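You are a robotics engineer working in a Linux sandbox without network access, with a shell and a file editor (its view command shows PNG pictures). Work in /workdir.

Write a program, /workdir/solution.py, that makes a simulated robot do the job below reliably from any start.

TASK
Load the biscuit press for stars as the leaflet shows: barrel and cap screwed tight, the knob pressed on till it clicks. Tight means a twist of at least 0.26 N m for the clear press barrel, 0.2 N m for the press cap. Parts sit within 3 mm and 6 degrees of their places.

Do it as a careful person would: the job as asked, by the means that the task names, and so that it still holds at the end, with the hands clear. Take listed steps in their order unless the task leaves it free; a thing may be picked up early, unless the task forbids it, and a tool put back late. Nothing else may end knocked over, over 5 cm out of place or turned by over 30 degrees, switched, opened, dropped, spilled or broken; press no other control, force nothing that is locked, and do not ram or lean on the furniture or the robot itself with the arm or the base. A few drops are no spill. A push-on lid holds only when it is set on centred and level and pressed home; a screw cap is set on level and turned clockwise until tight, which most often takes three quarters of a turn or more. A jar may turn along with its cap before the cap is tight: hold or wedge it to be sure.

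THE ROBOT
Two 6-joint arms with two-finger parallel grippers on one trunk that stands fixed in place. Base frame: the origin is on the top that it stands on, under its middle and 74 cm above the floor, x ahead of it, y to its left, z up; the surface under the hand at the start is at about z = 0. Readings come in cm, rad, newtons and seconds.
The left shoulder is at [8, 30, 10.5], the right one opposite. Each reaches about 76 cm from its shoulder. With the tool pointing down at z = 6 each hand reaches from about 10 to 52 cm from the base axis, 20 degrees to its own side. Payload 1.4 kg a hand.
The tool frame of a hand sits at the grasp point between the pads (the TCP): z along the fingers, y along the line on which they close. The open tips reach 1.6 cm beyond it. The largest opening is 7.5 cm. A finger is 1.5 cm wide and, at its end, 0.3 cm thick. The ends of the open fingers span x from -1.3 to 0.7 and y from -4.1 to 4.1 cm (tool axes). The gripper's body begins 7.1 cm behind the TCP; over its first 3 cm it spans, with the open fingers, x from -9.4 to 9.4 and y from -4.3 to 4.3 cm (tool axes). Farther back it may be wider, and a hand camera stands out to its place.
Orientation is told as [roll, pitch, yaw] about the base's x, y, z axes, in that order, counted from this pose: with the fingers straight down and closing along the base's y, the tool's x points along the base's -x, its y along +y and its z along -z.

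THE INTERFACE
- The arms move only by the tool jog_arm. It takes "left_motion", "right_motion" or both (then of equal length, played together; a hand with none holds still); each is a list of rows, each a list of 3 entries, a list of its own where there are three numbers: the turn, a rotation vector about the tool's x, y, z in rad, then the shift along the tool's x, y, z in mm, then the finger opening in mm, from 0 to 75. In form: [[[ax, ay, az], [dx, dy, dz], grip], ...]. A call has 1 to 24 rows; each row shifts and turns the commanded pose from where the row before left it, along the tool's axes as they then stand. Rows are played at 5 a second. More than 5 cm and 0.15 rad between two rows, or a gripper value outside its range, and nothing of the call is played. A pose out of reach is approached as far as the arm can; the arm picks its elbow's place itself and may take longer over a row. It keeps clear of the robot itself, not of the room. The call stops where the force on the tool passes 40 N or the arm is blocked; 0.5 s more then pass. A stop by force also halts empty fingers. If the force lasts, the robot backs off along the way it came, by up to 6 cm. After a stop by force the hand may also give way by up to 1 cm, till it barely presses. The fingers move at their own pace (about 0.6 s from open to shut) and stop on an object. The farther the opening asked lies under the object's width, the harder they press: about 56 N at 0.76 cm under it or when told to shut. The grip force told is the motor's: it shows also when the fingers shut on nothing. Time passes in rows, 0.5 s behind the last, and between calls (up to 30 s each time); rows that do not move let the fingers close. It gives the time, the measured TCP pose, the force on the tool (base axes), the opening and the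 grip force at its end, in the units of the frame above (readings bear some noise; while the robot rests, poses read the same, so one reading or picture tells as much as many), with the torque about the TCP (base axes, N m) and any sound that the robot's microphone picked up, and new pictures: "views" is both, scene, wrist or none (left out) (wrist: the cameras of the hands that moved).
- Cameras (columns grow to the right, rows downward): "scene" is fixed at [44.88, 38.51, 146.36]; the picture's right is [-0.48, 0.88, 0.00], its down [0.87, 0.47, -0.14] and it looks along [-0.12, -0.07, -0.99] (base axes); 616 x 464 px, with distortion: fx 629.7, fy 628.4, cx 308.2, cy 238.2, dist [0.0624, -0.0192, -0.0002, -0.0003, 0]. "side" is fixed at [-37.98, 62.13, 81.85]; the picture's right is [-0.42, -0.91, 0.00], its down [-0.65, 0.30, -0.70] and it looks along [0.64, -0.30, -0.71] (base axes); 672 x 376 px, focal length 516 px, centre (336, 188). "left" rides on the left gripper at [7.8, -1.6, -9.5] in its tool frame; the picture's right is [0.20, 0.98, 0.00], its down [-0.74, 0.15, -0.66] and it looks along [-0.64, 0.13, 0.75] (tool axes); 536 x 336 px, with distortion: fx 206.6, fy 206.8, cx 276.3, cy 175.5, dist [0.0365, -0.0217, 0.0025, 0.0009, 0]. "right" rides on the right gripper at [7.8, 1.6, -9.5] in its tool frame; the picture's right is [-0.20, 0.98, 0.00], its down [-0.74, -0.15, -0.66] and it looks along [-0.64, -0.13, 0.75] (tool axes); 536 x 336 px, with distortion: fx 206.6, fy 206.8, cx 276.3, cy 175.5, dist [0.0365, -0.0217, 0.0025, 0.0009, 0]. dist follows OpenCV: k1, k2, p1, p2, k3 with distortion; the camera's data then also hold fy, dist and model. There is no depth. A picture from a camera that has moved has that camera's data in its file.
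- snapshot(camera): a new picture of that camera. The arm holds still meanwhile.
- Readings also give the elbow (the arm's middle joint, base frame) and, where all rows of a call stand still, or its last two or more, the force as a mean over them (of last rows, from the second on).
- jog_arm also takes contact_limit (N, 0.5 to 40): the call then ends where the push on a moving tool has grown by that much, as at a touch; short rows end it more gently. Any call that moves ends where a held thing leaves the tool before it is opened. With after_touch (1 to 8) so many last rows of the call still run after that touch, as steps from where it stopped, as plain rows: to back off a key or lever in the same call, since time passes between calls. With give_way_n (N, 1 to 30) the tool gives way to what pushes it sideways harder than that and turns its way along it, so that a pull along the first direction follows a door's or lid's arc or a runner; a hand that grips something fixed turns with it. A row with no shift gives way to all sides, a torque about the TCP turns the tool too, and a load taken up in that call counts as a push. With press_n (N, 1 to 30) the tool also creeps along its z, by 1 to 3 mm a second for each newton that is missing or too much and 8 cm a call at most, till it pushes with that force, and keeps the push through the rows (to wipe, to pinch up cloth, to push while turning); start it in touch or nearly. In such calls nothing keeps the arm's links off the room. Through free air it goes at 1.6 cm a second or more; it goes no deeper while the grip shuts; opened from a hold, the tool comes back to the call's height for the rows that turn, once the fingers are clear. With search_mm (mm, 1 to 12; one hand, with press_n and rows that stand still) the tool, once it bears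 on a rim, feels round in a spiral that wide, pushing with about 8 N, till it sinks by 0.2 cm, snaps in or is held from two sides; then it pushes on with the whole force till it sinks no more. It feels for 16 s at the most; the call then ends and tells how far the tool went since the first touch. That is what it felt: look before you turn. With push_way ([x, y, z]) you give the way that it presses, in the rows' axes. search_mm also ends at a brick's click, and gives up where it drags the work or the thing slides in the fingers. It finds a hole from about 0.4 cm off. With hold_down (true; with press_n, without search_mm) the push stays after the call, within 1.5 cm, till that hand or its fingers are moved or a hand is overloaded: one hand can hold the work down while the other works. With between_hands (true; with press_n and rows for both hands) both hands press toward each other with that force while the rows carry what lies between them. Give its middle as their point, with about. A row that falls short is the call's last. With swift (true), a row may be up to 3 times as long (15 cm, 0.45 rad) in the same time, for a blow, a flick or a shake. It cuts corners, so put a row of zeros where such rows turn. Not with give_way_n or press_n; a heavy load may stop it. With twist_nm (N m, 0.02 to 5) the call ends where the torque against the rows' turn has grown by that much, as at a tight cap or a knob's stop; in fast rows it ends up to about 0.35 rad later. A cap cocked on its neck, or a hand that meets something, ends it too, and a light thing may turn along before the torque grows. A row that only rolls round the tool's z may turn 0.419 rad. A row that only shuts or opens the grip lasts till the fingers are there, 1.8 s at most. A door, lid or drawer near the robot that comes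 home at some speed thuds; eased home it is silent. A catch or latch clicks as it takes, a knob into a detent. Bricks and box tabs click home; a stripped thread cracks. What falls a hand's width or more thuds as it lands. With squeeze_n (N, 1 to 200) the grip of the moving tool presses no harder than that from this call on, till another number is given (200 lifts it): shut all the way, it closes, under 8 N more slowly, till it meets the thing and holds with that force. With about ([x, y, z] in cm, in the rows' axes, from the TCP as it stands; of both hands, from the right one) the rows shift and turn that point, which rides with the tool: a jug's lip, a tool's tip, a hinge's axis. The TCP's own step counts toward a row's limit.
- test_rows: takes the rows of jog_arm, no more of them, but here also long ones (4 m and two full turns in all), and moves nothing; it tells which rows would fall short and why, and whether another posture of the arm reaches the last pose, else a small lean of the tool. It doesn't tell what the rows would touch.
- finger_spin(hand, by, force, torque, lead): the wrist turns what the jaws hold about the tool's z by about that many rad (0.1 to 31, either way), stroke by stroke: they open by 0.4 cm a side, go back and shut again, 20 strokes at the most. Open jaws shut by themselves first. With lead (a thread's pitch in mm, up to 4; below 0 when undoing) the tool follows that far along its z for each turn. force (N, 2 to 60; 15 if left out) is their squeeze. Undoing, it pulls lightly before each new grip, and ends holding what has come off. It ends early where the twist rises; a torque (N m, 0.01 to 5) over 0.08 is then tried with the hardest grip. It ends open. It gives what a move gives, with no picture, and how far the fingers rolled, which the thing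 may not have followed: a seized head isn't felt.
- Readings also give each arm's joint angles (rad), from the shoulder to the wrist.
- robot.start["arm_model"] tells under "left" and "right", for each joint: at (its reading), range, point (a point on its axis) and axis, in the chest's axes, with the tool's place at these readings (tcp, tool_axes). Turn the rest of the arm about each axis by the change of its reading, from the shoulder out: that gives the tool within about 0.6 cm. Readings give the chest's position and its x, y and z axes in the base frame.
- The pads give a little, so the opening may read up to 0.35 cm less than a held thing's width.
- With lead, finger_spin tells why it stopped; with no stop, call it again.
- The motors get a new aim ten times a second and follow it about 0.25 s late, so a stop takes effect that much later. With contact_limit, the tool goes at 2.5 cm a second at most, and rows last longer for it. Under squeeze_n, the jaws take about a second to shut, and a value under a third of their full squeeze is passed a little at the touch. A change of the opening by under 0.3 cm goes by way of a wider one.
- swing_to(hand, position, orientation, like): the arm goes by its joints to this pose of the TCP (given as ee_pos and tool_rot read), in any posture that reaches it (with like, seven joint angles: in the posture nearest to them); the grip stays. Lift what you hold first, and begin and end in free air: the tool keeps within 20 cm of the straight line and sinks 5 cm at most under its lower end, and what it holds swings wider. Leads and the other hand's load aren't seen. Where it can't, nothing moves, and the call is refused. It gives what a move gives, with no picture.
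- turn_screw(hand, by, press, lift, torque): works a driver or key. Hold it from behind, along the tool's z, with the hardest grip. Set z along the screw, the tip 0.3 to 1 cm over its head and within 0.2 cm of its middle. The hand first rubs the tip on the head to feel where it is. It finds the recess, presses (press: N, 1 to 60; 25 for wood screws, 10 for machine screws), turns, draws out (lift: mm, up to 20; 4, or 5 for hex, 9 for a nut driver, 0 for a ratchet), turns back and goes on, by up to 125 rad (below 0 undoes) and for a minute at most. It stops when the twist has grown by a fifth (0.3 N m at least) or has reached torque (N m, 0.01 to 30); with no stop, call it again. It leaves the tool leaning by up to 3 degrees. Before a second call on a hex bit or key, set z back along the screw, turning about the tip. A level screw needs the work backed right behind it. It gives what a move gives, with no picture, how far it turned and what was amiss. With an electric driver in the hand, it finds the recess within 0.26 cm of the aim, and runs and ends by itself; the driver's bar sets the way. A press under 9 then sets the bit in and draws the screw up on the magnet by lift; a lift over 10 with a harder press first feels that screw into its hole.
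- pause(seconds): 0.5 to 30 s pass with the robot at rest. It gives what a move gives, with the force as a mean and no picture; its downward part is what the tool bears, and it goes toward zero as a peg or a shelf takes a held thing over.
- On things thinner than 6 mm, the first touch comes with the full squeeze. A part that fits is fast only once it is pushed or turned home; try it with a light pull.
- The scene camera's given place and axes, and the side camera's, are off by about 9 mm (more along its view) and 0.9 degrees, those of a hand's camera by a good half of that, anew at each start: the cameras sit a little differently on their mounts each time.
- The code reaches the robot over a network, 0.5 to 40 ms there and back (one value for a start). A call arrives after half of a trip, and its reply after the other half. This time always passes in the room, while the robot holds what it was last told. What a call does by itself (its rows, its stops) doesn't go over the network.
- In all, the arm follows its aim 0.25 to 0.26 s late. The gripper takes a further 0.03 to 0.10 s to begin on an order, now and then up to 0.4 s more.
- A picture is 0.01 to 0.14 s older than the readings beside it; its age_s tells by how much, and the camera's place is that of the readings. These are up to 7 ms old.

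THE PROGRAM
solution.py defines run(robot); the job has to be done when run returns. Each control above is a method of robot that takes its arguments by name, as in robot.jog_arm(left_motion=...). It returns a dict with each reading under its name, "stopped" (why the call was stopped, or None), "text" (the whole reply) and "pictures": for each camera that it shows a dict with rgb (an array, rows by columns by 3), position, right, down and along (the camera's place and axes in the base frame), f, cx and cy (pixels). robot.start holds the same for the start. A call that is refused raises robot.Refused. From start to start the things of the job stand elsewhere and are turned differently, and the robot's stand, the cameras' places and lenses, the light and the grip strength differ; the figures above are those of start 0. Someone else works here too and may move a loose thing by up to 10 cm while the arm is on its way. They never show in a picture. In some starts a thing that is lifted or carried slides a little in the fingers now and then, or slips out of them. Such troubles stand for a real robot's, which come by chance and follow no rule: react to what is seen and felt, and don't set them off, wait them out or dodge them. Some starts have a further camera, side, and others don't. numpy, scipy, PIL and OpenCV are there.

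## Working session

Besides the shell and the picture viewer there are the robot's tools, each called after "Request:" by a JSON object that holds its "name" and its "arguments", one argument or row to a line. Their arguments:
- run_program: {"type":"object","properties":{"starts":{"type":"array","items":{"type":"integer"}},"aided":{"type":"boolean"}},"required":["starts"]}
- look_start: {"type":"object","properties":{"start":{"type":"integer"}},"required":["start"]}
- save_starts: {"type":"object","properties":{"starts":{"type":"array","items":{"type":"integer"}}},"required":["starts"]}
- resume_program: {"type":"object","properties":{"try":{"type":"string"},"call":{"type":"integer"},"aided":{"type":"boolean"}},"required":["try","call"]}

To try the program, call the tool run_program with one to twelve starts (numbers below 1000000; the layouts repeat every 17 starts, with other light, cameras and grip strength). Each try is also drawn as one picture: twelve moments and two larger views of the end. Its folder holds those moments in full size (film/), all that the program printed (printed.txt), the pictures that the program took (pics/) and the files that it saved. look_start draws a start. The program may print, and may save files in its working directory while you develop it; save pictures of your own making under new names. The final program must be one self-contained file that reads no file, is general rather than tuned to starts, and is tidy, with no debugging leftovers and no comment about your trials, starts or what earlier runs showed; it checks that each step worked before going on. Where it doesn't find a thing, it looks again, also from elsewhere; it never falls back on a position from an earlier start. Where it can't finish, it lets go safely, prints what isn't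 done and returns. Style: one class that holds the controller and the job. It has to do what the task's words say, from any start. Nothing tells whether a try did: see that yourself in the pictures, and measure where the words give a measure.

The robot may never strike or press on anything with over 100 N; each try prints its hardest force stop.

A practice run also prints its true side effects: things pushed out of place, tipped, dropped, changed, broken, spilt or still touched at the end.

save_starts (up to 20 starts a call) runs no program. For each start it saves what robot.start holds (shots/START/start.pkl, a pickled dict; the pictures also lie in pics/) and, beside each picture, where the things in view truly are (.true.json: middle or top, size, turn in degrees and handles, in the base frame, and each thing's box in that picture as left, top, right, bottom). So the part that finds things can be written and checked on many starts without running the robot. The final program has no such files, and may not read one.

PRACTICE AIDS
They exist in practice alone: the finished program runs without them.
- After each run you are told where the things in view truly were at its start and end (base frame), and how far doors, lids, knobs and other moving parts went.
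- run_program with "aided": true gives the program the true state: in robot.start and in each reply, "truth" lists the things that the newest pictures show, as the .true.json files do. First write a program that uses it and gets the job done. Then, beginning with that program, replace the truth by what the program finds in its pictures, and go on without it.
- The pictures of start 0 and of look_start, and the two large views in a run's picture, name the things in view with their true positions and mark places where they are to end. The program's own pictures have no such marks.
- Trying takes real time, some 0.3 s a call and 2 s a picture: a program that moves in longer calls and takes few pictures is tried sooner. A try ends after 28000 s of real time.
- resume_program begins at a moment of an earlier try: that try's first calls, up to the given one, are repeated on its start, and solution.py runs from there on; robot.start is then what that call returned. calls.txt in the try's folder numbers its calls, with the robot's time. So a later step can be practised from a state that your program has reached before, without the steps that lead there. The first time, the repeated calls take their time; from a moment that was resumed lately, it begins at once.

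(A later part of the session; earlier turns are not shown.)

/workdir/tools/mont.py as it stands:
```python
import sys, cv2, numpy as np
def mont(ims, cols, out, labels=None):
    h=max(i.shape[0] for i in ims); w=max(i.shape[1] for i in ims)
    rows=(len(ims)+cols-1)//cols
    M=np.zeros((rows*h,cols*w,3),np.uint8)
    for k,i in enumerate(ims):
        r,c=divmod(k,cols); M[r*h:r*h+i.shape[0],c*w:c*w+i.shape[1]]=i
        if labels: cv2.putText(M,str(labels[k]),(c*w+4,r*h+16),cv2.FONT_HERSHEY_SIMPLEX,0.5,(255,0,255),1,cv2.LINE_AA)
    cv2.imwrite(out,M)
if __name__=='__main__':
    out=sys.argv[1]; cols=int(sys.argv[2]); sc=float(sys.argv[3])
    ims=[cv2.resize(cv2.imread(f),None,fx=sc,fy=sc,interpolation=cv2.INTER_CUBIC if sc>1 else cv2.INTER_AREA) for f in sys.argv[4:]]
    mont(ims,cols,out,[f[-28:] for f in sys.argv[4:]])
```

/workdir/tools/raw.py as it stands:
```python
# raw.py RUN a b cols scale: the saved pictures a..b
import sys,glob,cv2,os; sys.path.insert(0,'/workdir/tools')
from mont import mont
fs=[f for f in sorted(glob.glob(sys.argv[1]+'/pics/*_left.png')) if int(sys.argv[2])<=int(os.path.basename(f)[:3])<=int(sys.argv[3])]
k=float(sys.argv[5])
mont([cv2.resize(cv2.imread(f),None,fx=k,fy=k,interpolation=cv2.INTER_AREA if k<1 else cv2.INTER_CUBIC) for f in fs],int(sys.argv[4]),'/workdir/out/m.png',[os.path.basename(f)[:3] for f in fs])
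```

```bash
cd /workdir && cat src/d_skills.py
```

```text
    # ------------------------------------------------------------------ looking for things

    def viewpoint(self, radius, bearing, tilt, roll):
        """Poses of the tool on the table: distance and bearing from the arm's base, outward tilt and roll (degrees)."""
        bearing, tilt, roll = (turn(np.multiply.outer(angle, axis * DEG))
                               for angle, axis in ((bearing, Z), (tilt, -Y), (roll, Z)))
        return pose(self.base, bearing) @ pose(np.multiply.outer(radius, X), tilt @ DOWN @ roll)

    def survey(self):
        """Look at the whole table from above everything on it, and find the parts, the leaflet and the rest."""
        self.look(self.robot.start)
        views = [self.view]
        self.glide(pose(Z * 3.5) @ self.tool(), pace=2)
        for radius, bearing, tilt, roll in SURVEY:
            goal = pose(Z * 16.3) @ self.viewpoint(radius, bearing, tilt, roll)
            self.play(np.linspace(self.joints, self.reach(goal)[0], 3)[1:], 4.5, look=True)
            views.append(self.view)
        self.surveying = False
        # The plainest parts come first, as each find makes the arm's pose surer for the next.
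        for name in ('clover disc', 'ribbon disc', 'ring', 'star disc', 'foot', 'cap', 'dough', 'knob', 'barrel',
                     'sleeve', 'plunger'):
            self.believe(self.parts[name], self.search(self.parts[name], views, upright=True), SURE)
            if name == 'foot':
                self.find_leaflet(views)
        for names in (('star disc', 'ring'), GRIPS):
            for name in names:
                if self.parts[name].rest is None:
                    self.locate(self.parts[name], views)
            self.find_rest()

    def believe(self, part, find, least):
        self.note(f'find {part.name} {find.score:.2f} {getattr(find, "place", "")}')
        if find.score > least:
            self.state, self.covariance, part.rest, part.parent = find.belief
            part.lost = False
        return find.score > least

    def inspect(self, spot, floor):
        """Two views of a spot from different sides, with the hand and its load above a height."""
        spot, load, free = spot * [1, 1, 0] + 2 * Z, self.load(), np.uint8(self.view.free)
        radius, swing, tilt, roll = np.mgrid[14:52:6, -45:46:15, 7:40:8, -90:91:30].reshape(4, -1)
        goals = self.viewpoint(radius, np.arctan2(*(spot - self.base)[1::-1]) / DEG + swing, tilt, roll)
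        goals[:, 2, 3] = floor - apply(goals, TIPS if load is None else np.vstack([TIPS, load]))[..., 2].min(1)
        if self.held:
            cv2.fillConvexPoly(free, cv2.convexHull(np.int32(self.project(apply(inverse(self.mount), load)))), 0)
        seen = apply(inverse(goals @ self.mount), spot[None])[:, 0]
        margin = sample(cv2.distanceTransform(free, cv2.DIST_L2, 3), self.project(seen))[:, 0]
        field = margin * seen[:, 2] / self.focal[0]
        joints, merit = self.rate(goals, 0.5, load=load)
        merit = np.where(field > 3, merit + 0.3 * np.minimum(field, 12) - 0.15 * norm(seen), -np.inf)
        ways, views = unit((goals @ self.mount)[:, :3, 3] - spot), []
        for _ in range(6):
            if len(views) < 2 and (index := self.best(joints, merit)):
                if self.route(joints[index]) is not None:
                    self.travel(joints[index])
                    views.append(self.view)
                merit = merit - 3 * np.exp(-(norm(ways - ways[index]) / 0.4) ** 2)
        return views

    def locate(self, part, views=()):
        """Find a part in some views, or else in new ones from place after place, near its last one first."""
        last = self.base + 30 * X if part.rest is None else self.middle(part)
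        floor = 2 + max([12] + [SEATS.get(member.name, 0) + member.height
                                for member in self.members(part) if member is not part])
        spots = self.base + revolve(np.array([[20], [36], [54]]), 0, np.arange(-130, 30, 30) * DEG).reshape(-1, 3)
        spots = [spot for spot in spots[np.argsort(norm(spots - last))] if spot[1] > -2]
        for spot in [None] * bool(views) + [last] + spots:
            views = views if spot is None else self.inspect(spot, floor)
            find = self.search(part, views, *(() if spot is None else (spot, 25)))
            if self.believe(part, find, SURE if find.upright else np.inf):
                return views
            if find.score > SEEN:
                views = self.inspect(find.place, floor)
                if self.believe(part, self.search(part, views, find.place, 5), (SEEN + SURE) / 2):
                    return views
        raise LookupError(f'the {part.name} is nowhere to be seen')

    def expect(self, part, in_view=False):
        """Make sure that the last picture shows a part, or one that it moves with, where it is thought to be."""
        part = self.root(part)
        for second in (False, True):
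            scores = [self.view.shown[member.name] for member in self.members(part) if member.name in self.view.shown]
            if max(scores, default=0 if in_view else 1) > SEEN:
                return
            self.note(f'NOT SEEN {part.name} {self.view.shown}')
            if not second:
                self.doubt(part, 2 * self.jump(part))
                self.look()
        raise RuntimeError(f'the {part.name} is not where it was')

    # ------------------------------------------------------------------ picking and putting down

    def handle(self, part):
        """Height, width, squeeze and tilts for gripping a part. The press is gripped by what is screwed on last."""
        for other in self.members(part)[::-1]:
            if other is not part and other.turns > 1:
                height, width, squeeze, tilts = GRIPS[other.name]
                return SEATS[other.name] + height, width, squeeze, tilts + (30, 36)
        return GRIPS[part.name]

    def mounted(self):
        return [part.name for part in self.members(self.parts['foot'])]

    @staticmethod
    def grips(heights, tilts):
        """Poses of the tool in a part's frame, heading along its x."""
        axes = turn(-Y * np.reshape(tilts, (-1, 1)) * DEG) @ DOWN
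        return pose(Z * np.reshape(heights, (-1, 1, 1)), axes).reshape(-1, 4, 4) @ pose(-PAD)

    def leanings(self, part):
        """Poses in which to let a part go to stand at the origin: upright, or leaning so little that it falls back."""
        edge, height = part.drums[0][0] * X, max(SEATS.get(other.name, 0) * (other is not part) + other.height
                                                 for other in self.members(part))
        leans = np.array([[0], [0.3], [0.55]]) * np.arctan2(edge[0], height / 2)
        return pose(edge, turn(leans * Y)) @ pose(-edge)

    def rate(self, goals, rise, least=-1.2, **clearance):
        """Joint angles for poses of the tool, and their merit if it comes down by `rise` with the `least` leeway."""
        joints, room = self.solve(goals)
        merit, usable = np.full(room.shape, -np.inf), room > 0.03
        if usable.any():
            low = joints[usable]
            high, high_room = self.solve(pose(Z * rise) @ goals[usable], low)
            way = np.stack([low, (low + high) / 2, high])
            gap, leeway = self.clearance(way, **clearance).min(0), self.leeway(way).min(0)
            posture = 0.5 * np.abs(low[:, 5]) + 1.5 * np.abs(low[:, 4] - np.pi / 2) + 4 * np.maximum(0.9 - low[:, 2], 0)
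            spare = np.minimum(np.minimum(room[usable], high_room), 0.1)
            roomy = 2 * np.sqrt(np.clip(gap, 0, 3)) + 3 * np.minimum(leeway - 1.3, 0) + 8 * spare
            merit[usable] = np.where((gap > 0.2) & (leeway > least) & (spare > 0), roomy - posture, -np.inf)
        return joints, merit

    def best(self, joints, merit):
        """The index of the best joint angles that the robot itself also finds possible."""
        for margin in (0.4, 0):
            for flat in np.argsort(-merit, axis=None)[:20]:
                index = np.unravel_index(flat, merit.shape)
                if np.isfinite(merit[index]) and self.allowed(joints[index], margin):
                    return index
        return None

    def allowed(self, joints, margin):
        """Whether the robot would come straight down to some joint angles, and go on by a margin towards its base."""
        up, down = self.column(self.joints)[0][-1], self.column(joints)[0]
        poses = self.reading(np.vstack([self.aim, np.linspace(up, down[-1], 5), down[:10][::-1], joints]))
        poses[-1, :3, 3] += margin * unit(self.base - poses[-1, :3, 3])
        steps = change(np.eye(4), inverse(poses[:-1]) @ poses[1:])
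        reply = self.robot.test_rows(left_motion=[[step[3:].tolist(), (step[:3] * 10).tolist(), 10 * self.opening]
                                                  for step in steps])
        self.tested(reply['text'])
        return str(len(steps)) not in str(reply.get('left hand would fall short', '')).split('(')[0]

    def wide(self, part):
        return min(self.handle(part)[1] + 2.8, 7.5)

    def plan_pick(self, part, grips, place=None, least=-1.2):
        """The best way to take a part, and to stand it at a place: the turn about its axis, and the grip."""
        placed = self.where(part)
        spins = pose(axes=turn((np.arctan2(placed[2, 1], placed[2, 0]) + HEADINGS)[:, None] * Z))
        goals = placed @ spins[:, None] @ grips
        joints, merit = self.rate(goals, 1.5, least, opening=self.wide(part), straddled=part)
        drop = np.abs(goals[..., 2, 1]) * self.wide(part) / 2      # of the lower fingertip
        merit = np.where(drop < np.clip(goals[..., 2, 3] - 2, 0.35, 1), merit - drop, -np.inf)
        merit = merit - 1.7 * np.abs(np.arccos(-grips[:, 2, 2]) - np.arccos(-grips[0, 2, 2]))
        for axes in part.tried:
            merit = merit - 1.5 * (norm(goals[..., :3, :3] - axes).max(-1) < 0.15)
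        usable = np.isfinite(merit).any(0)
        if place is not None and usable.any():
            ends = pose(place, turn(HEADINGS[::2, None, None, None] * Z))
            ends = ends if place[2] > 1 else ends @ self.leanings(part)[:, None]
            skip = [part.name] + self.mounted() * int(place[2] > 1 or part.name == 'foot')
            there = self.rate(ends @ grips[usable], 2.5, opening=self.wide(part), skip=skip, straddled=part)[1].max(0)
            merit[:, usable] += (there - np.arange(len(there))[:, None]).max(0)
        index = self.best(joints, merit)
        return index and (spins[index[0]], grips[index[1]])

    def reach_for(self, part, spin, grip):
        """Bring the open fingers round a part, watching it on the way."""
        def goal(rise=0.0):
            tool = self.where(part) @ spin @ grip
            return pose(Z * (rise + max(0, 0.05 - apply(tool, TIPS)[:, 2].min()))) @ tool

        over, planned = self.hull(self.root(part))[:, 2].max() - apply(goal(), TIPS)[:, 2].min(), self.middle(part)
        self.opening = self.wide(part)
        self.doubt(self.root(part), 0.6 * self.jump(self.root(part)))
        self.travel(self.reach(goal(over + 2))[0])
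        self.expect(part)
        if norm(self.middle(part) - planned) > 2:
            raise RuntimeError(f'the {part.name} has been moved')
        self.glide(goal(over + 0.4), look=True)
        self.expect(part)
        self.settle(PAD, apply(goal(over + 0.4), PAD[None])[0], fine=0.005)
        self.glide(goal(), look=True)
        self.expect(part, in_view=True)
        self.settle(PAD, apply(goal(), PAD[None])[0], fine=0.0025 if part.height > 1 else 0.0012)
        if norm(apply(self.tool(), PAD[None]) - apply(goal(), PAD[None]))[0] > 0.6:
            raise RuntimeError(f'the fingers do not get round the {part.name}')

    def shut(self, part):
        self.fingers(0, squeeze_n=self.handle(part)[2])
        widths = [GRIPS[body.name][1] for body in self.members(part) if body is part or body.turns]
        if all(abs(self.width - width) > 0.35 for width in widths):
            raise RuntimeError(f'the fingers did not get hold of the {part.name}')

    def shut_on(self, part, spin, grip):
        """Close the fingers. The pads centre the part between them, and leave it where it is otherwise."""
        before = inverse(self.tool()) @ self.where(part) @ spin
        self.shut(part)
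        local = inverse(grip)
        shift = (apply(before, grip[None, :3, 3]) - apply(local, grip[None, :3, 3]))[0] * [1, 0, 1]
        self.assume(part, pose(shift) @ local, [0.12, 0.04, 0.1, 1 * DEG, 3 * DEG, 0.5 * DEG], 'hand', PAD)
        self.held, part.width = part, self.width

    def pick(self, part, spin, grip):
        part.tried.append((self.where(part) @ spin @ grip)[:3, :3])
        self.reach_for(part, spin, grip)
        self.shut_on(part, spin, grip)
        part.tried.clear()
        self.rise(2.5)
        self.expect(part)
        self.note('picked')

    def take(self, part, place):
        """Get hold of a part so that it can be brought upright to a place, setting it down on the way if need be."""
        if self.held and (self.held is not part or self.station(place, straddled=part) is None):
            self.set_down()
        height, _, _, tilts = self.handle(part)
        heights = height * np.array([1, 0.75, 0.55, 0.33] if height > 5 else [1])
        for _ in range(4):
            if self.held:
                return
            outward = unit(self.middle(part) - self.base + Z)
            if part.name in ('dough', 'sleeve') and self.where(part)[:3, 2] @ outward < 0:
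                part.rest = part.rest @ pose(Z * part.height, turn(X * np.pi))      # either end will do for the top
            if plan := self.plan_pick(part, self.grips(height, tilts), place, 0.7):
                self.pick(part, *plan)
            elif plan := self.plan_pick(part, self.grips(heights[:2], range(0, 85, 5)),
                                        self.free_places(part, -np.inf)[0]):
                self.pick(part, *plan)
                if place[2] > 1:
                    self.set_down(-np.inf)
            elif plan := self.plan_pick(part, self.grips(heights, [*range(0, 120, 5), *range(-110, -65, 5)])):
                self.pick(part, *plan)
                self.set_down(-np.inf)
            else:
                break
        if not self.held:
            raise RuntimeError(f'no room to take the {part.name}')

    def bring(self, place, heading):
        """The tool's pose that sets the held part upright at a place."""
        return pose(place, turn(np.multiply.outer(heading, Z))) @ inverse(self.grasped())

    def loose(self):
        return min(self.width + 1.6, 7.5)

    def station(self, place, **clearance):
        """The best heading for setting the held part at a place."""
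        goals = self.bring(place, HEADINGS)
        index = self.best(*self.rate(goals, 1.5, opening=self.loose(), skip=self.mounted(), **clearance))
        return index and HEADINGS[index[0]]

    def release(self, local, spread, parent=None):
        part, self.held = self.held, None
< truncated lines 265-268 >
... def set_down(self, slack=0.3):
        """Put the held part on a free place: upright, or else lying so that the next grip can stand it up."""
        part = self.held
        places = self.free_places(part, slack)
        for leaning in self.leanings(part):
            for place in places[:4]:
                ends = pose(place, turn(HEADINGS[:, None] * Z))
                goals = ends @ leaning @ inverse(self.grasped())
                if index := self.best(*self.rate(goals, 1.5, opening=self.loose(), straddled=part)):
                    return self.put(ends[index], leaning)
        lying = pose(places[:, None, None], turn(HEADINGS[::2, None, None] * Z)) @ self.lying(self.whole(part))
        goals = lying @ self.grips(self.handle(part)[0], (55, 65))
        again = self.rate(goals, 1.5, opening=self.wide(part), straddled=part)[1]
        lying = lying @ pose(axes=turn([0 * Z, np.pi * Z]))
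        goals = lying @ inverse(self.grasped())
        joints, merit = self.rate(goals, 1.5, opening=self.wide(part), load=self.load(), straddled=part)
        index = self.best(joints, merit + np.maximum(again.max(-1, keepdims=True), -9))
        if not index:
            raise RuntimeError(f'no room to set the {part.name} down')
        self.put(lying[index])

    def put(self, placed, leaning=np.eye(4)):
        """Leave the held part in a pose on the table, or leaning so that it falls into that pose."""
        def goal(rise):
            return pose(rise * Z) @ placed @ leaning @ inverse(self.grasped())

        part = self.held
        self.travel(self.reach(goal(2))[0])
        self.glide(goal(0.6), look=True)
        self.glide(goal(-0.25), pace=0.4)
        self.note('put')
        off = self.middle(part) - apply(placed @ leaning, Z[None] * part.height / 2)[0]
        self.release(pose(off * [1, 1, 0]) @ placed, 0.4 * STANDING)
        self.rise(self.hull(part)[:, 2].max() + 2 - self.tool()[2, 3])
        self.expect(part)

    def free_places(self, part, slack):
        """Places in easy reach and far from all else, the best first: the part's own if it is nearly as good."""
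        places = self.base + revolve(np.arange(21, 33)[:, None], 0, np.arange(-50, 16, 2) * DEG).reshape(-1, 3)
        places = np.vstack([self.middle(part) * [1, 1, 0], places])
        loose = [other for other in self.known() if other.parent is None and other is not part]
        gaps = [self.to_room(places + Z * 0.5) + 1] + [self.to_part(other, places + Z * 0.5) for other in loose]
        # The elbow comes low on the way to a far part.
        ways = [self.middle(other) - self.base for other in loose if other.name in GRIPS]
        gaps += [np.abs(np.cross(places - self.base, unit(way))[:, 2]) - 5 for way in ways if norm(way) > 57]
        merit = (-np.exp(-(np.array(gaps) - 6) / 3).sum(0) - 0.01 * (norm(places - self.base) - 27) ** 2
                 - 0.5 * np.maximum(places[:, 1] - 32, 0))
        merit[0] += slack
        best = []
        for _ in range(20):
            best.append(places[merit.argmax()])
            merit[norm(places - best[-1]) < 3.5] = -np.inf
        return np.array(best)

    # ------------------------------------------------------------------ fitting one part to another

    def creep_over(self, place, point):
        """Creep till the shoulder alone would lower a point of the held part's axis to a place."""
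        for count in range(4):
            if self.settle(apply(self.grasped(), Z[None] * point)[0], place(), height=False) and count:
                break
            self.look()
        self.note('lined')

    def lower(self, place, point):
        turns = self.trim(apply(self.grasped(), Z[None] * point)[0], place)
        self.shift(turns * [0, 1, 0, 0, 0, 0], pace=0.25)

    def hover(self, target, heading, level):
        """Hold the part level a little above the pose in which its lower end is at a level over the target's top."""
        self.glide(self.bring(self.top(target) + (level + 1.1) * Z, heading), look=True)
        self.expect(target, in_view=True)
        self.expect(self.held, in_view=True)
        joints = self.reach(self.bring(self.top(target) + level * Z, heading))[0]
        lever = norm(self.top(target)[:2] - self.base[:2]) - 2
        self.shift(joints - self.joints - [0, 0.45 / lever, 0, 0, 0, 0], pace=1)

    def approach(self, part, target):
        """Fetch a part to just beyond the target's top, where the camera sees them both. Returns its heading."""
        self.take(part, self.top(target))
        heading, planned = self.station(self.top(target)), self.top(target)
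        if heading is None:
            raise RuntimeError(f'no room to fit the {part.name}')
        self.doubt(self.parts['foot'], 0.2 * STANDING)
        self.travel(self.reach(self.bring(planned + revolve(3, 2.5, heading), heading))[0])
        self.note('aside')
        self.expect(target)
        self.expect(part)
        if norm(self.top(target) - planned) > 2:
            raise RuntimeError('the press has been moved')
        return heading

    def depth(self, target):
        """How far the held part's lower end is under the target's top."""
        return self.top(target)[2] - self.where(self.held)[2, 3]

    def hangs(self):
        """Lift the hand a little, and see whether the foot comes with it."""
        foot = self.parts['foot']
        standing, low = self.where(foot), self.tool()
        self.rise(2.5, look=False)
        views = [self.develop(self.robot.snapshot(camera='left')['pictures']['left'])]
        stays, follows = (self.suppose(foot, placed, [0.1, 0.1, 0.1, DEG, DEG, 0], views).score
                          for placed in (standing, self.tool() @ inverse(low) @ standing))
        self.note(f'stays {stays:.2f} follows {follows:.2f}')
        return follows >= stays

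    def caught(self):
        """Whether the held barrel's thread has taken the foot, which is too shallow a fit to be told by its depth."""
        low = self.tool()
        if not self.hangs():
            return False
        self.doubt(self.parts['foot'], 0.3 * STANDING)
        self.glide(pose(-0.3 * Z) @ low, pace=0.8, look=True)
        self.note('back')
        return True

    def insert(self, target, heading, inset, depth):
        """Mate the held part with the target's top, or else feel round it. They meet once it is down by `inset`."""
        distances, quarters = np.array([[0, 0, 0.15, 0.15, 0.15, 0.15], [0, 0, 0, 2, 1, 3]])
        for off in revolve(distances, 0, heading + quarters * np.pi / 2):
            self.hover(target, heading, -inset)
            self.creep_over(lambda: self.top(target) + off, inset)
            self.lower(self.top(target) + off - 0.3 * Z, inset)
            self.glide(self.bring(self.top(target) + off - (inset + depth + 0.5) * Z, heading), pace=0.4, look=True)
            self.note(f'down {self.depth(target):.2f}')
            if self.caught() if self.held.name == 'barrel' else self.depth(target) > inset + depth - 0.1:
                return
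        raise RuntimeError(f'the {self.held.name} does not fit on the {target.name}')

    def leave(self):
        """Let the held part go to its seat, and draw back."""
        part, foot = self.held, self.parts['foot']
        self.release(pose(Z * SEATS[part.name]), [0.1, 0.1, 0.15, 2 * DEG, 2 * DEG, 0], 'foot')
        self.doubt(foot, 0.2 * STANDING)
        self.rise(max(self.hull(foot)[:, 2].max() + 2.5 - self.tool()[2, 3], 3))
        self.note('left', part.name)

    def seated(self, part):
        """Whether the last picture shows a part level in its seat."""
        local = inverse(self.where(self.parts['foot'])) @ self.where(part)
        return (self.view.shown.get(part.name, 0) > SURE and local[2, 2] > np.cos(6 * DEG)
                and abs(local[2, 3] - SEATS[part.name]) < 0.3)

    def above_tips(self):
        """How far the held part's lower end is over the fingertips."""
        return self.where(self.held)[2, 3] - apply(self.tool(), TIPS)[:, 2].min()

    def grip_in_place(self, part):
        """Bring the fingers round a part that is on the press already."""
        height, _, _, tilts = GRIPS[part.name]
        plan = self.plan_pick(part, self.grips(height, tilts))
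        if not plan:
            raise RuntimeError(f'no room to grip the {part.name}')
        self.reach_for(part, *plan)
        return plan

    def bear(self, push):
        """Push straight down with so many newtons."""
        self.push, self.bias = push, np.zeros(6)
        self.play([self.joints], pace=0.8)

    # ------------------------------------------------------------------ screwing

    def arc(self, centre, angle):
        """Joint angles that turn the tool about the upright through a point, as far as it can, and how far that is."""
        angles = np.linspace(0, angle, 2 + int(abs(angle) / 0.1))
        goals = pose(centre, turn(angles[:, None] * Z)) @ pose(-centre) @ self.tool()
        path, room = self.solve(goals, self.joints)
        gap = self.clearance(path, skip=self.mounted())
        count = np.cumprod((room > np.clip(room[0] - 0.002, 0, 0.06)) & (gap > min(gap[0] - 0.01, 1)))[1:].sum()
        return path[1:count + 1], abs(angles[count])

    def heading(self):
        return np.arctan2(-self.tool()[1, 0], -self.tool()[0, 0])

    def regrip(self, part):
        """Open the fingers, turn back anticlockwise and grip the part again."""
        height, _, _, tilts = GRIPS[part.name]
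        self.fingers(7.5, look=True)
        self.play(self.arc(self.middle(part), 4.2)[0], look=True)
        self.expect(part)
        goal = pose(self.where(part)[:3, 3], turn(Z * self.heading())) @ self.grips(height, tilts[0])[0]
        self.glide(goal)
        self.settle(PAD, apply(goal, PAD[None])[0], fine=0.003)
        self.shut(part)

    def screw(self, part, turns):
        """Turn the gripped part clockwise, pressing on it so that the foot stays put."""
        for _ in range(14):
            path, angle = self.arc(apply(self.tool(), PAD[None])[0], -min(2 * np.pi * turns, 4.2))
            self.bear(12)
            self.play(path)
            self.note(f'turned {angle:.1f}')
            self.bear(0)
            turns, part.turns = turns - angle / (2 * np.pi), part.turns + angle / (2 * np.pi)
            self.doubt(self.parts['foot'], 0.4 * STANDING)
            level = SEATS[part.name] + PITCH * max(TURNS - part.turns, 0)
            self.assume(part, pose(Z * level), [0.03, 0.03, 0.1, 0, 0, 0], 'foot')
            if turns < 0.02:
                return
            self.regrip(part)
        raise RuntimeError(f'no room to turn the {part.name}')

    def twist(self):
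        """The twist on the held press, as the mean of what the two arms feel."""
        placed, felt = self.where(self.held), []
        for side in ('left', 'right'):
            lever = (self.reply[side + '_ee_pos'] - placed[:3, 3]) / 100
            torque = self.reply[side + '_wrist_torque'] + np.cross(lever, self.reply[side + '_ft_force'])
            felt.append(placed[:3, 2] @ torque)
        return (felt[0] - felt[1]) / 2

    def lift_press(self, part):
        """Lift the press by the gripped part, and see that the foot comes with it."""
        foot = self.parts['foot']
        self.look()
        standing, tilt = self.where(foot), np.arccos(-self.tool()[2, 2]) / DEG
        spin = pose(axes=standing[:3, :3].T @ turn(Z * self.heading()))
        self.shut_on(foot, spin, self.grips(self.handle(foot)[0], tilt)[0])
        if not self.hangs():
            self.assume(part, inverse(self.tool()) @ self.where(part), 0.3 * SLIDING, 'hand', PAD)
            self.assume(foot, standing, 0.3 * STANDING)
            self.held, part.width, part.turns = part, self.width, 0
            raise RuntimeError(f'the thread of the {part.name} has not taken')
        self.look()
        self.note('lifted', part.name)

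    def tighten(self):
        """Twist the held press while the other hand holds its foot. Returns the twist that it has come to."""
        foot = self.parts['foot']
        self.travel(self.reach(nudge(np.array(MEETING)) @ pose(axes=turn(10 * DEG * Z)) @ inverse(self.grasped()))[0])
        self.note('there')
        self.expect(foot)
        self.other.hold(self.where(foot))
        self.play()
        placed, start, zero, twists = self.where(foot), self.tool(), self.twist(), [0, 0]
        for angle in np.arange(0.04, 1.3, 0.04):
            goal = pose(placed[:3, 3], turn(-angle * placed[:3, 2])) @ pose(-placed[:3, 3]) @ start
            joints, room = self.solve(goal, self.joints)
            if room < 0.02 or self.play([joints]):
                break
            twists.append(self.twist() - zero)
            if np.mean(twists[-2:]) > TIGHT:
                break
        self.note(f'twists {np.round(twists[2:], 2)}')
        self.other.withdraw()
        self.doubt(foot, SLIDING)
        self.look()
        self.note('twisted')
        return np.mean(twists[-2:])

    def get_ready(self, leaflet):
        """For the right arm: rise with shut fingers, swerving towards the wall as far as the leaflet demands."""
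        self.look(self.robot.start)
        self.fingers(1)
        edge = apply(leaflet, np.array([[-10, 0, 32.5], [10, 0, 32.5]]))[:, 1].min()
        for swerve in (np.clip((self.base[1] + 8 - edge) / 3.6, 0, 1), 0.5):
            if not any(self.play([joints * [swerve, 1, 1, 1, 1, 1]], 2, look=True) for joints in RISING):
                self.play([WAITING], 4.5)
                self.fingers(7.5, look=True)
                self.surveying = False
                return
        raise RuntimeError('the right arm was held up')

    def hold(self, placed):
        """For the right arm: come over the leaflet and grip the foot, which is near a pose."""
        foot = self.parts['foot']
        self.assume(foot, placed, [0.4, 0.4, 0.4, DEG, DEG, DEG])
        self.assume(self.parts['barrel'], pose(Z * SEATS['barrel']), np.zeros(6), 'foot')
        towards = inverse(placed)[:3, :3] @ revolve(1, 0, 75 * DEG)
        grip = pose(axes=turn(Z * np.arctan2(towards[1], towards[0]))) @ self.grips(2.2, 80)[0]

        def goal(short):
            return self.solve(self.where(foot) @ grip @ pose(-short * Z), np.r_[1.15, WAITING[1:]])[0]

        self.retreat = [np.r_[goal(9)[0], WAITING[1:]], WAITING]
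        self.play([self.retreat[0], goal(9)], 4.5, look=True)
        self.retreat.insert(0, self.joints)
        for short in (7, 4, 0):
            self.expect(foot, in_view=True)
            self.play([goal(short)], 1.5, look=short > 0)
        self.fingers(0, squeeze_n=60)
        self.note('holding')
        if abs(self.width - GRIPS['foot'][1]) > 0.35:
            raise RuntimeError('the right hand did not get hold of the foot')

    def withdraw(self):
        """For the right arm: let go and return to where it waits."""
        if self.retreat:
            self.fingers(7.5)
            self.play(self.retreat, 3.5)
            self.retreat = []
```

```bash
cd /workdir && python3 tools/raw.py runs/043_start304 110 141 4 0.62
```

```text
(no output)
```

View /workdir/out/m.png

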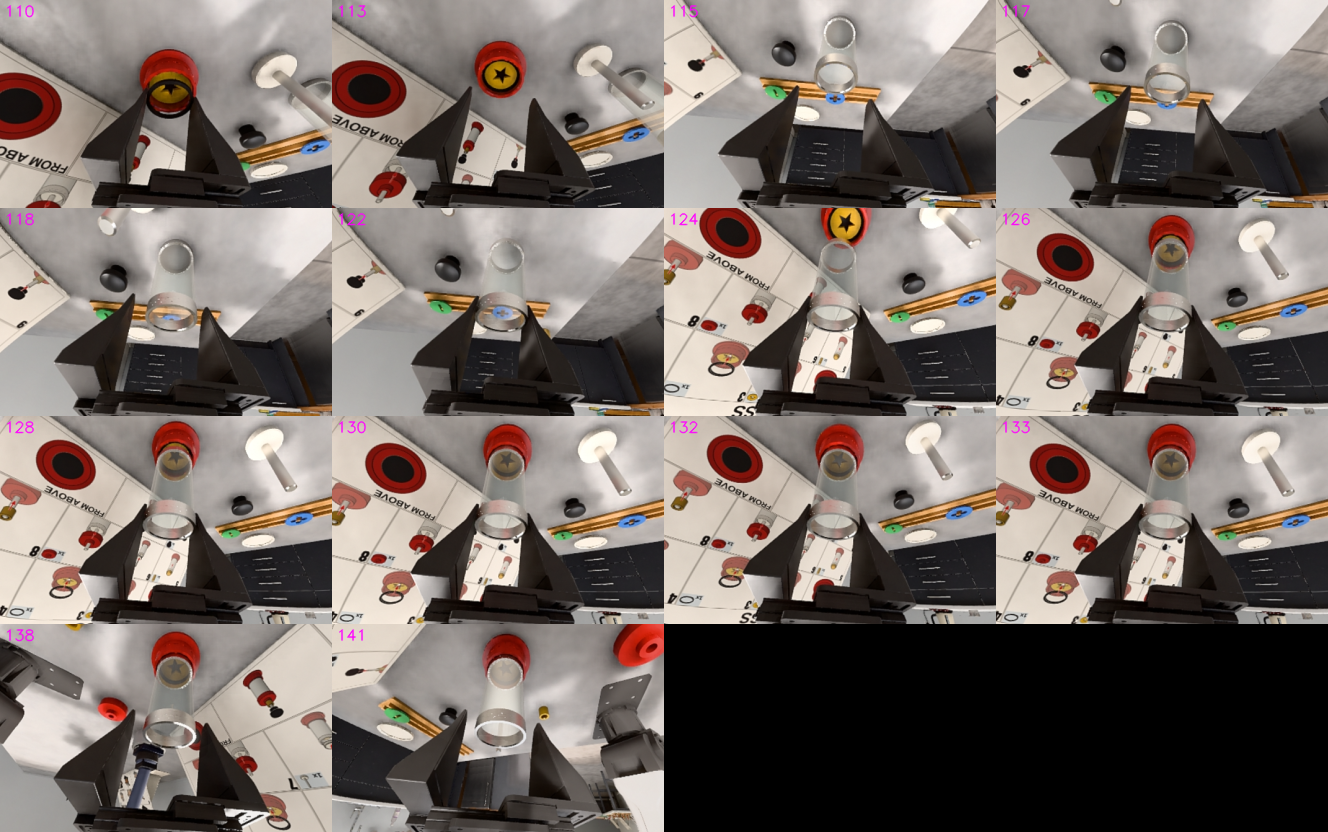

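```bash
cd /workdir && ls runs/043_start306/pics | grep left.png | awk -F_ '$1>640{printf "%s ", $1}'; echo; awk '$2>1040' runs/043_start306/calls.txt | head -3; python3 tools/raw.py runs/043_start306 690 800 7 0.42
```

```text
641 644 646 647 650 654 655 656 657 659 661 663 665 667 669 671 673 674 675 677 679 681 684 687 688 689 690 692 694 696 698 700 702 704 706 707 709 712 714 716 718 720 722 724 725 726 728 730 731 734 738 739 740 742 747 749 750 754 756 757 764 769 775 777 778 783 785 786 790 792 793 795 799 801 802 812 816 818 819 821 824 827 828 831 833 834 837 839 840 847 849 850 859 864 866 867 870 874 876 877 885 887 889 890 893 
572 1040.7 s jog_arm
573 1040.9 s test_rows
574 1043.1 s jog_arm
```

View /workdir/out/m.png

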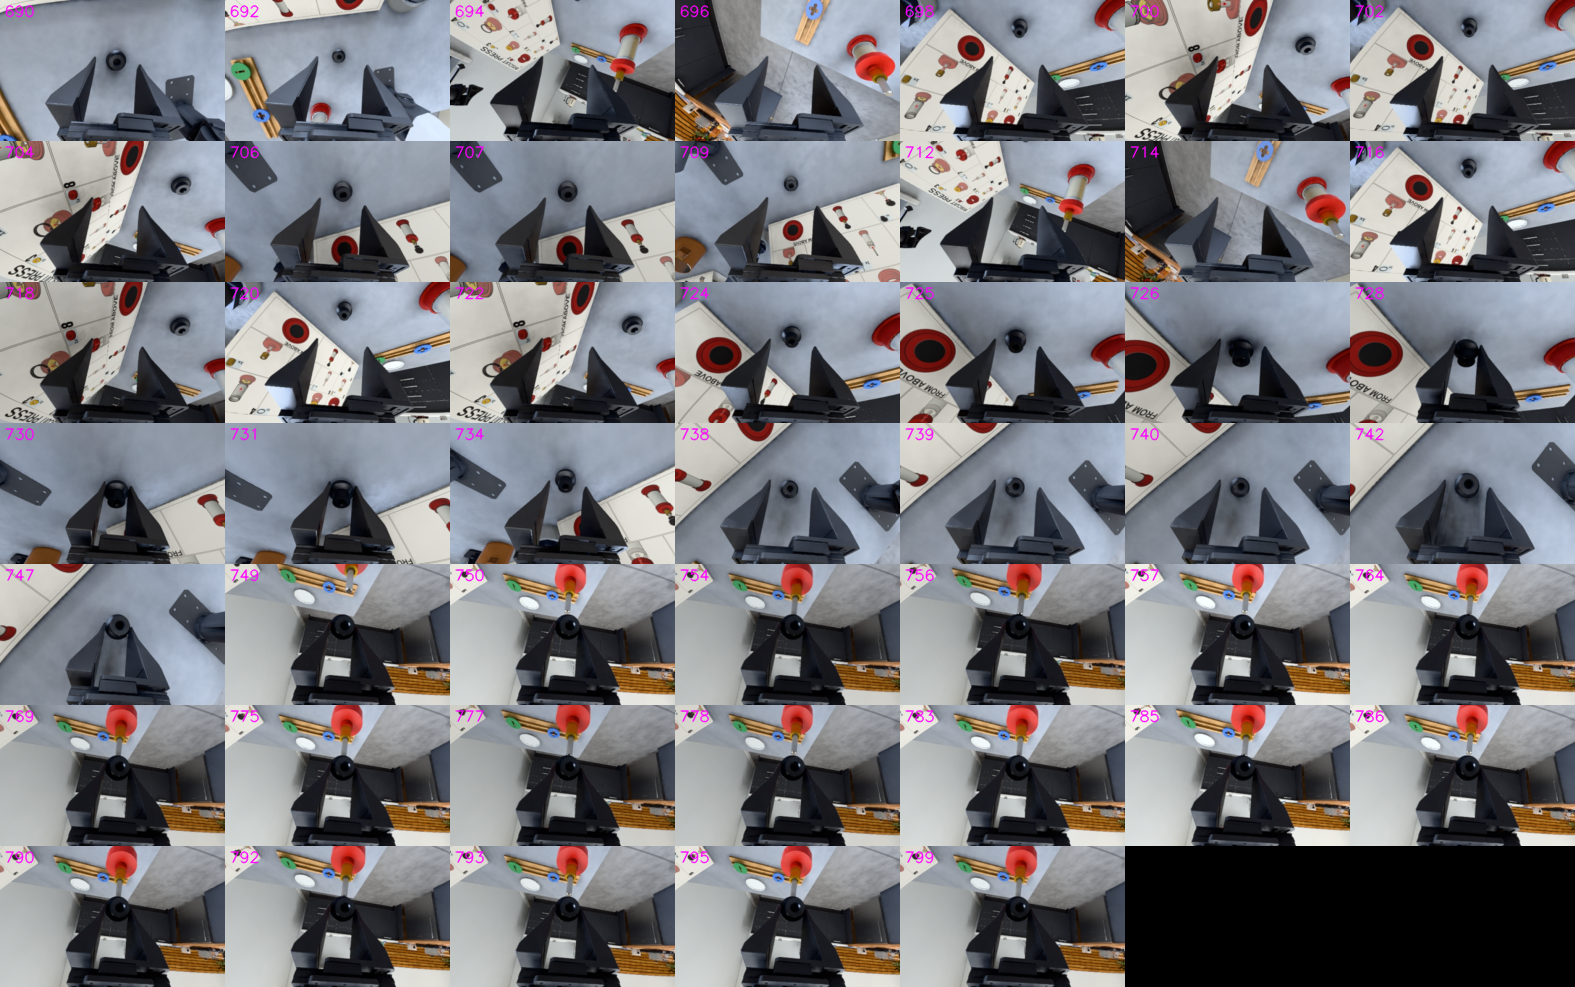

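```bash
cd /workdir && python3 tools/raw.py runs/043_start306 600 690 7 0.42
```

```text
(no output)
```

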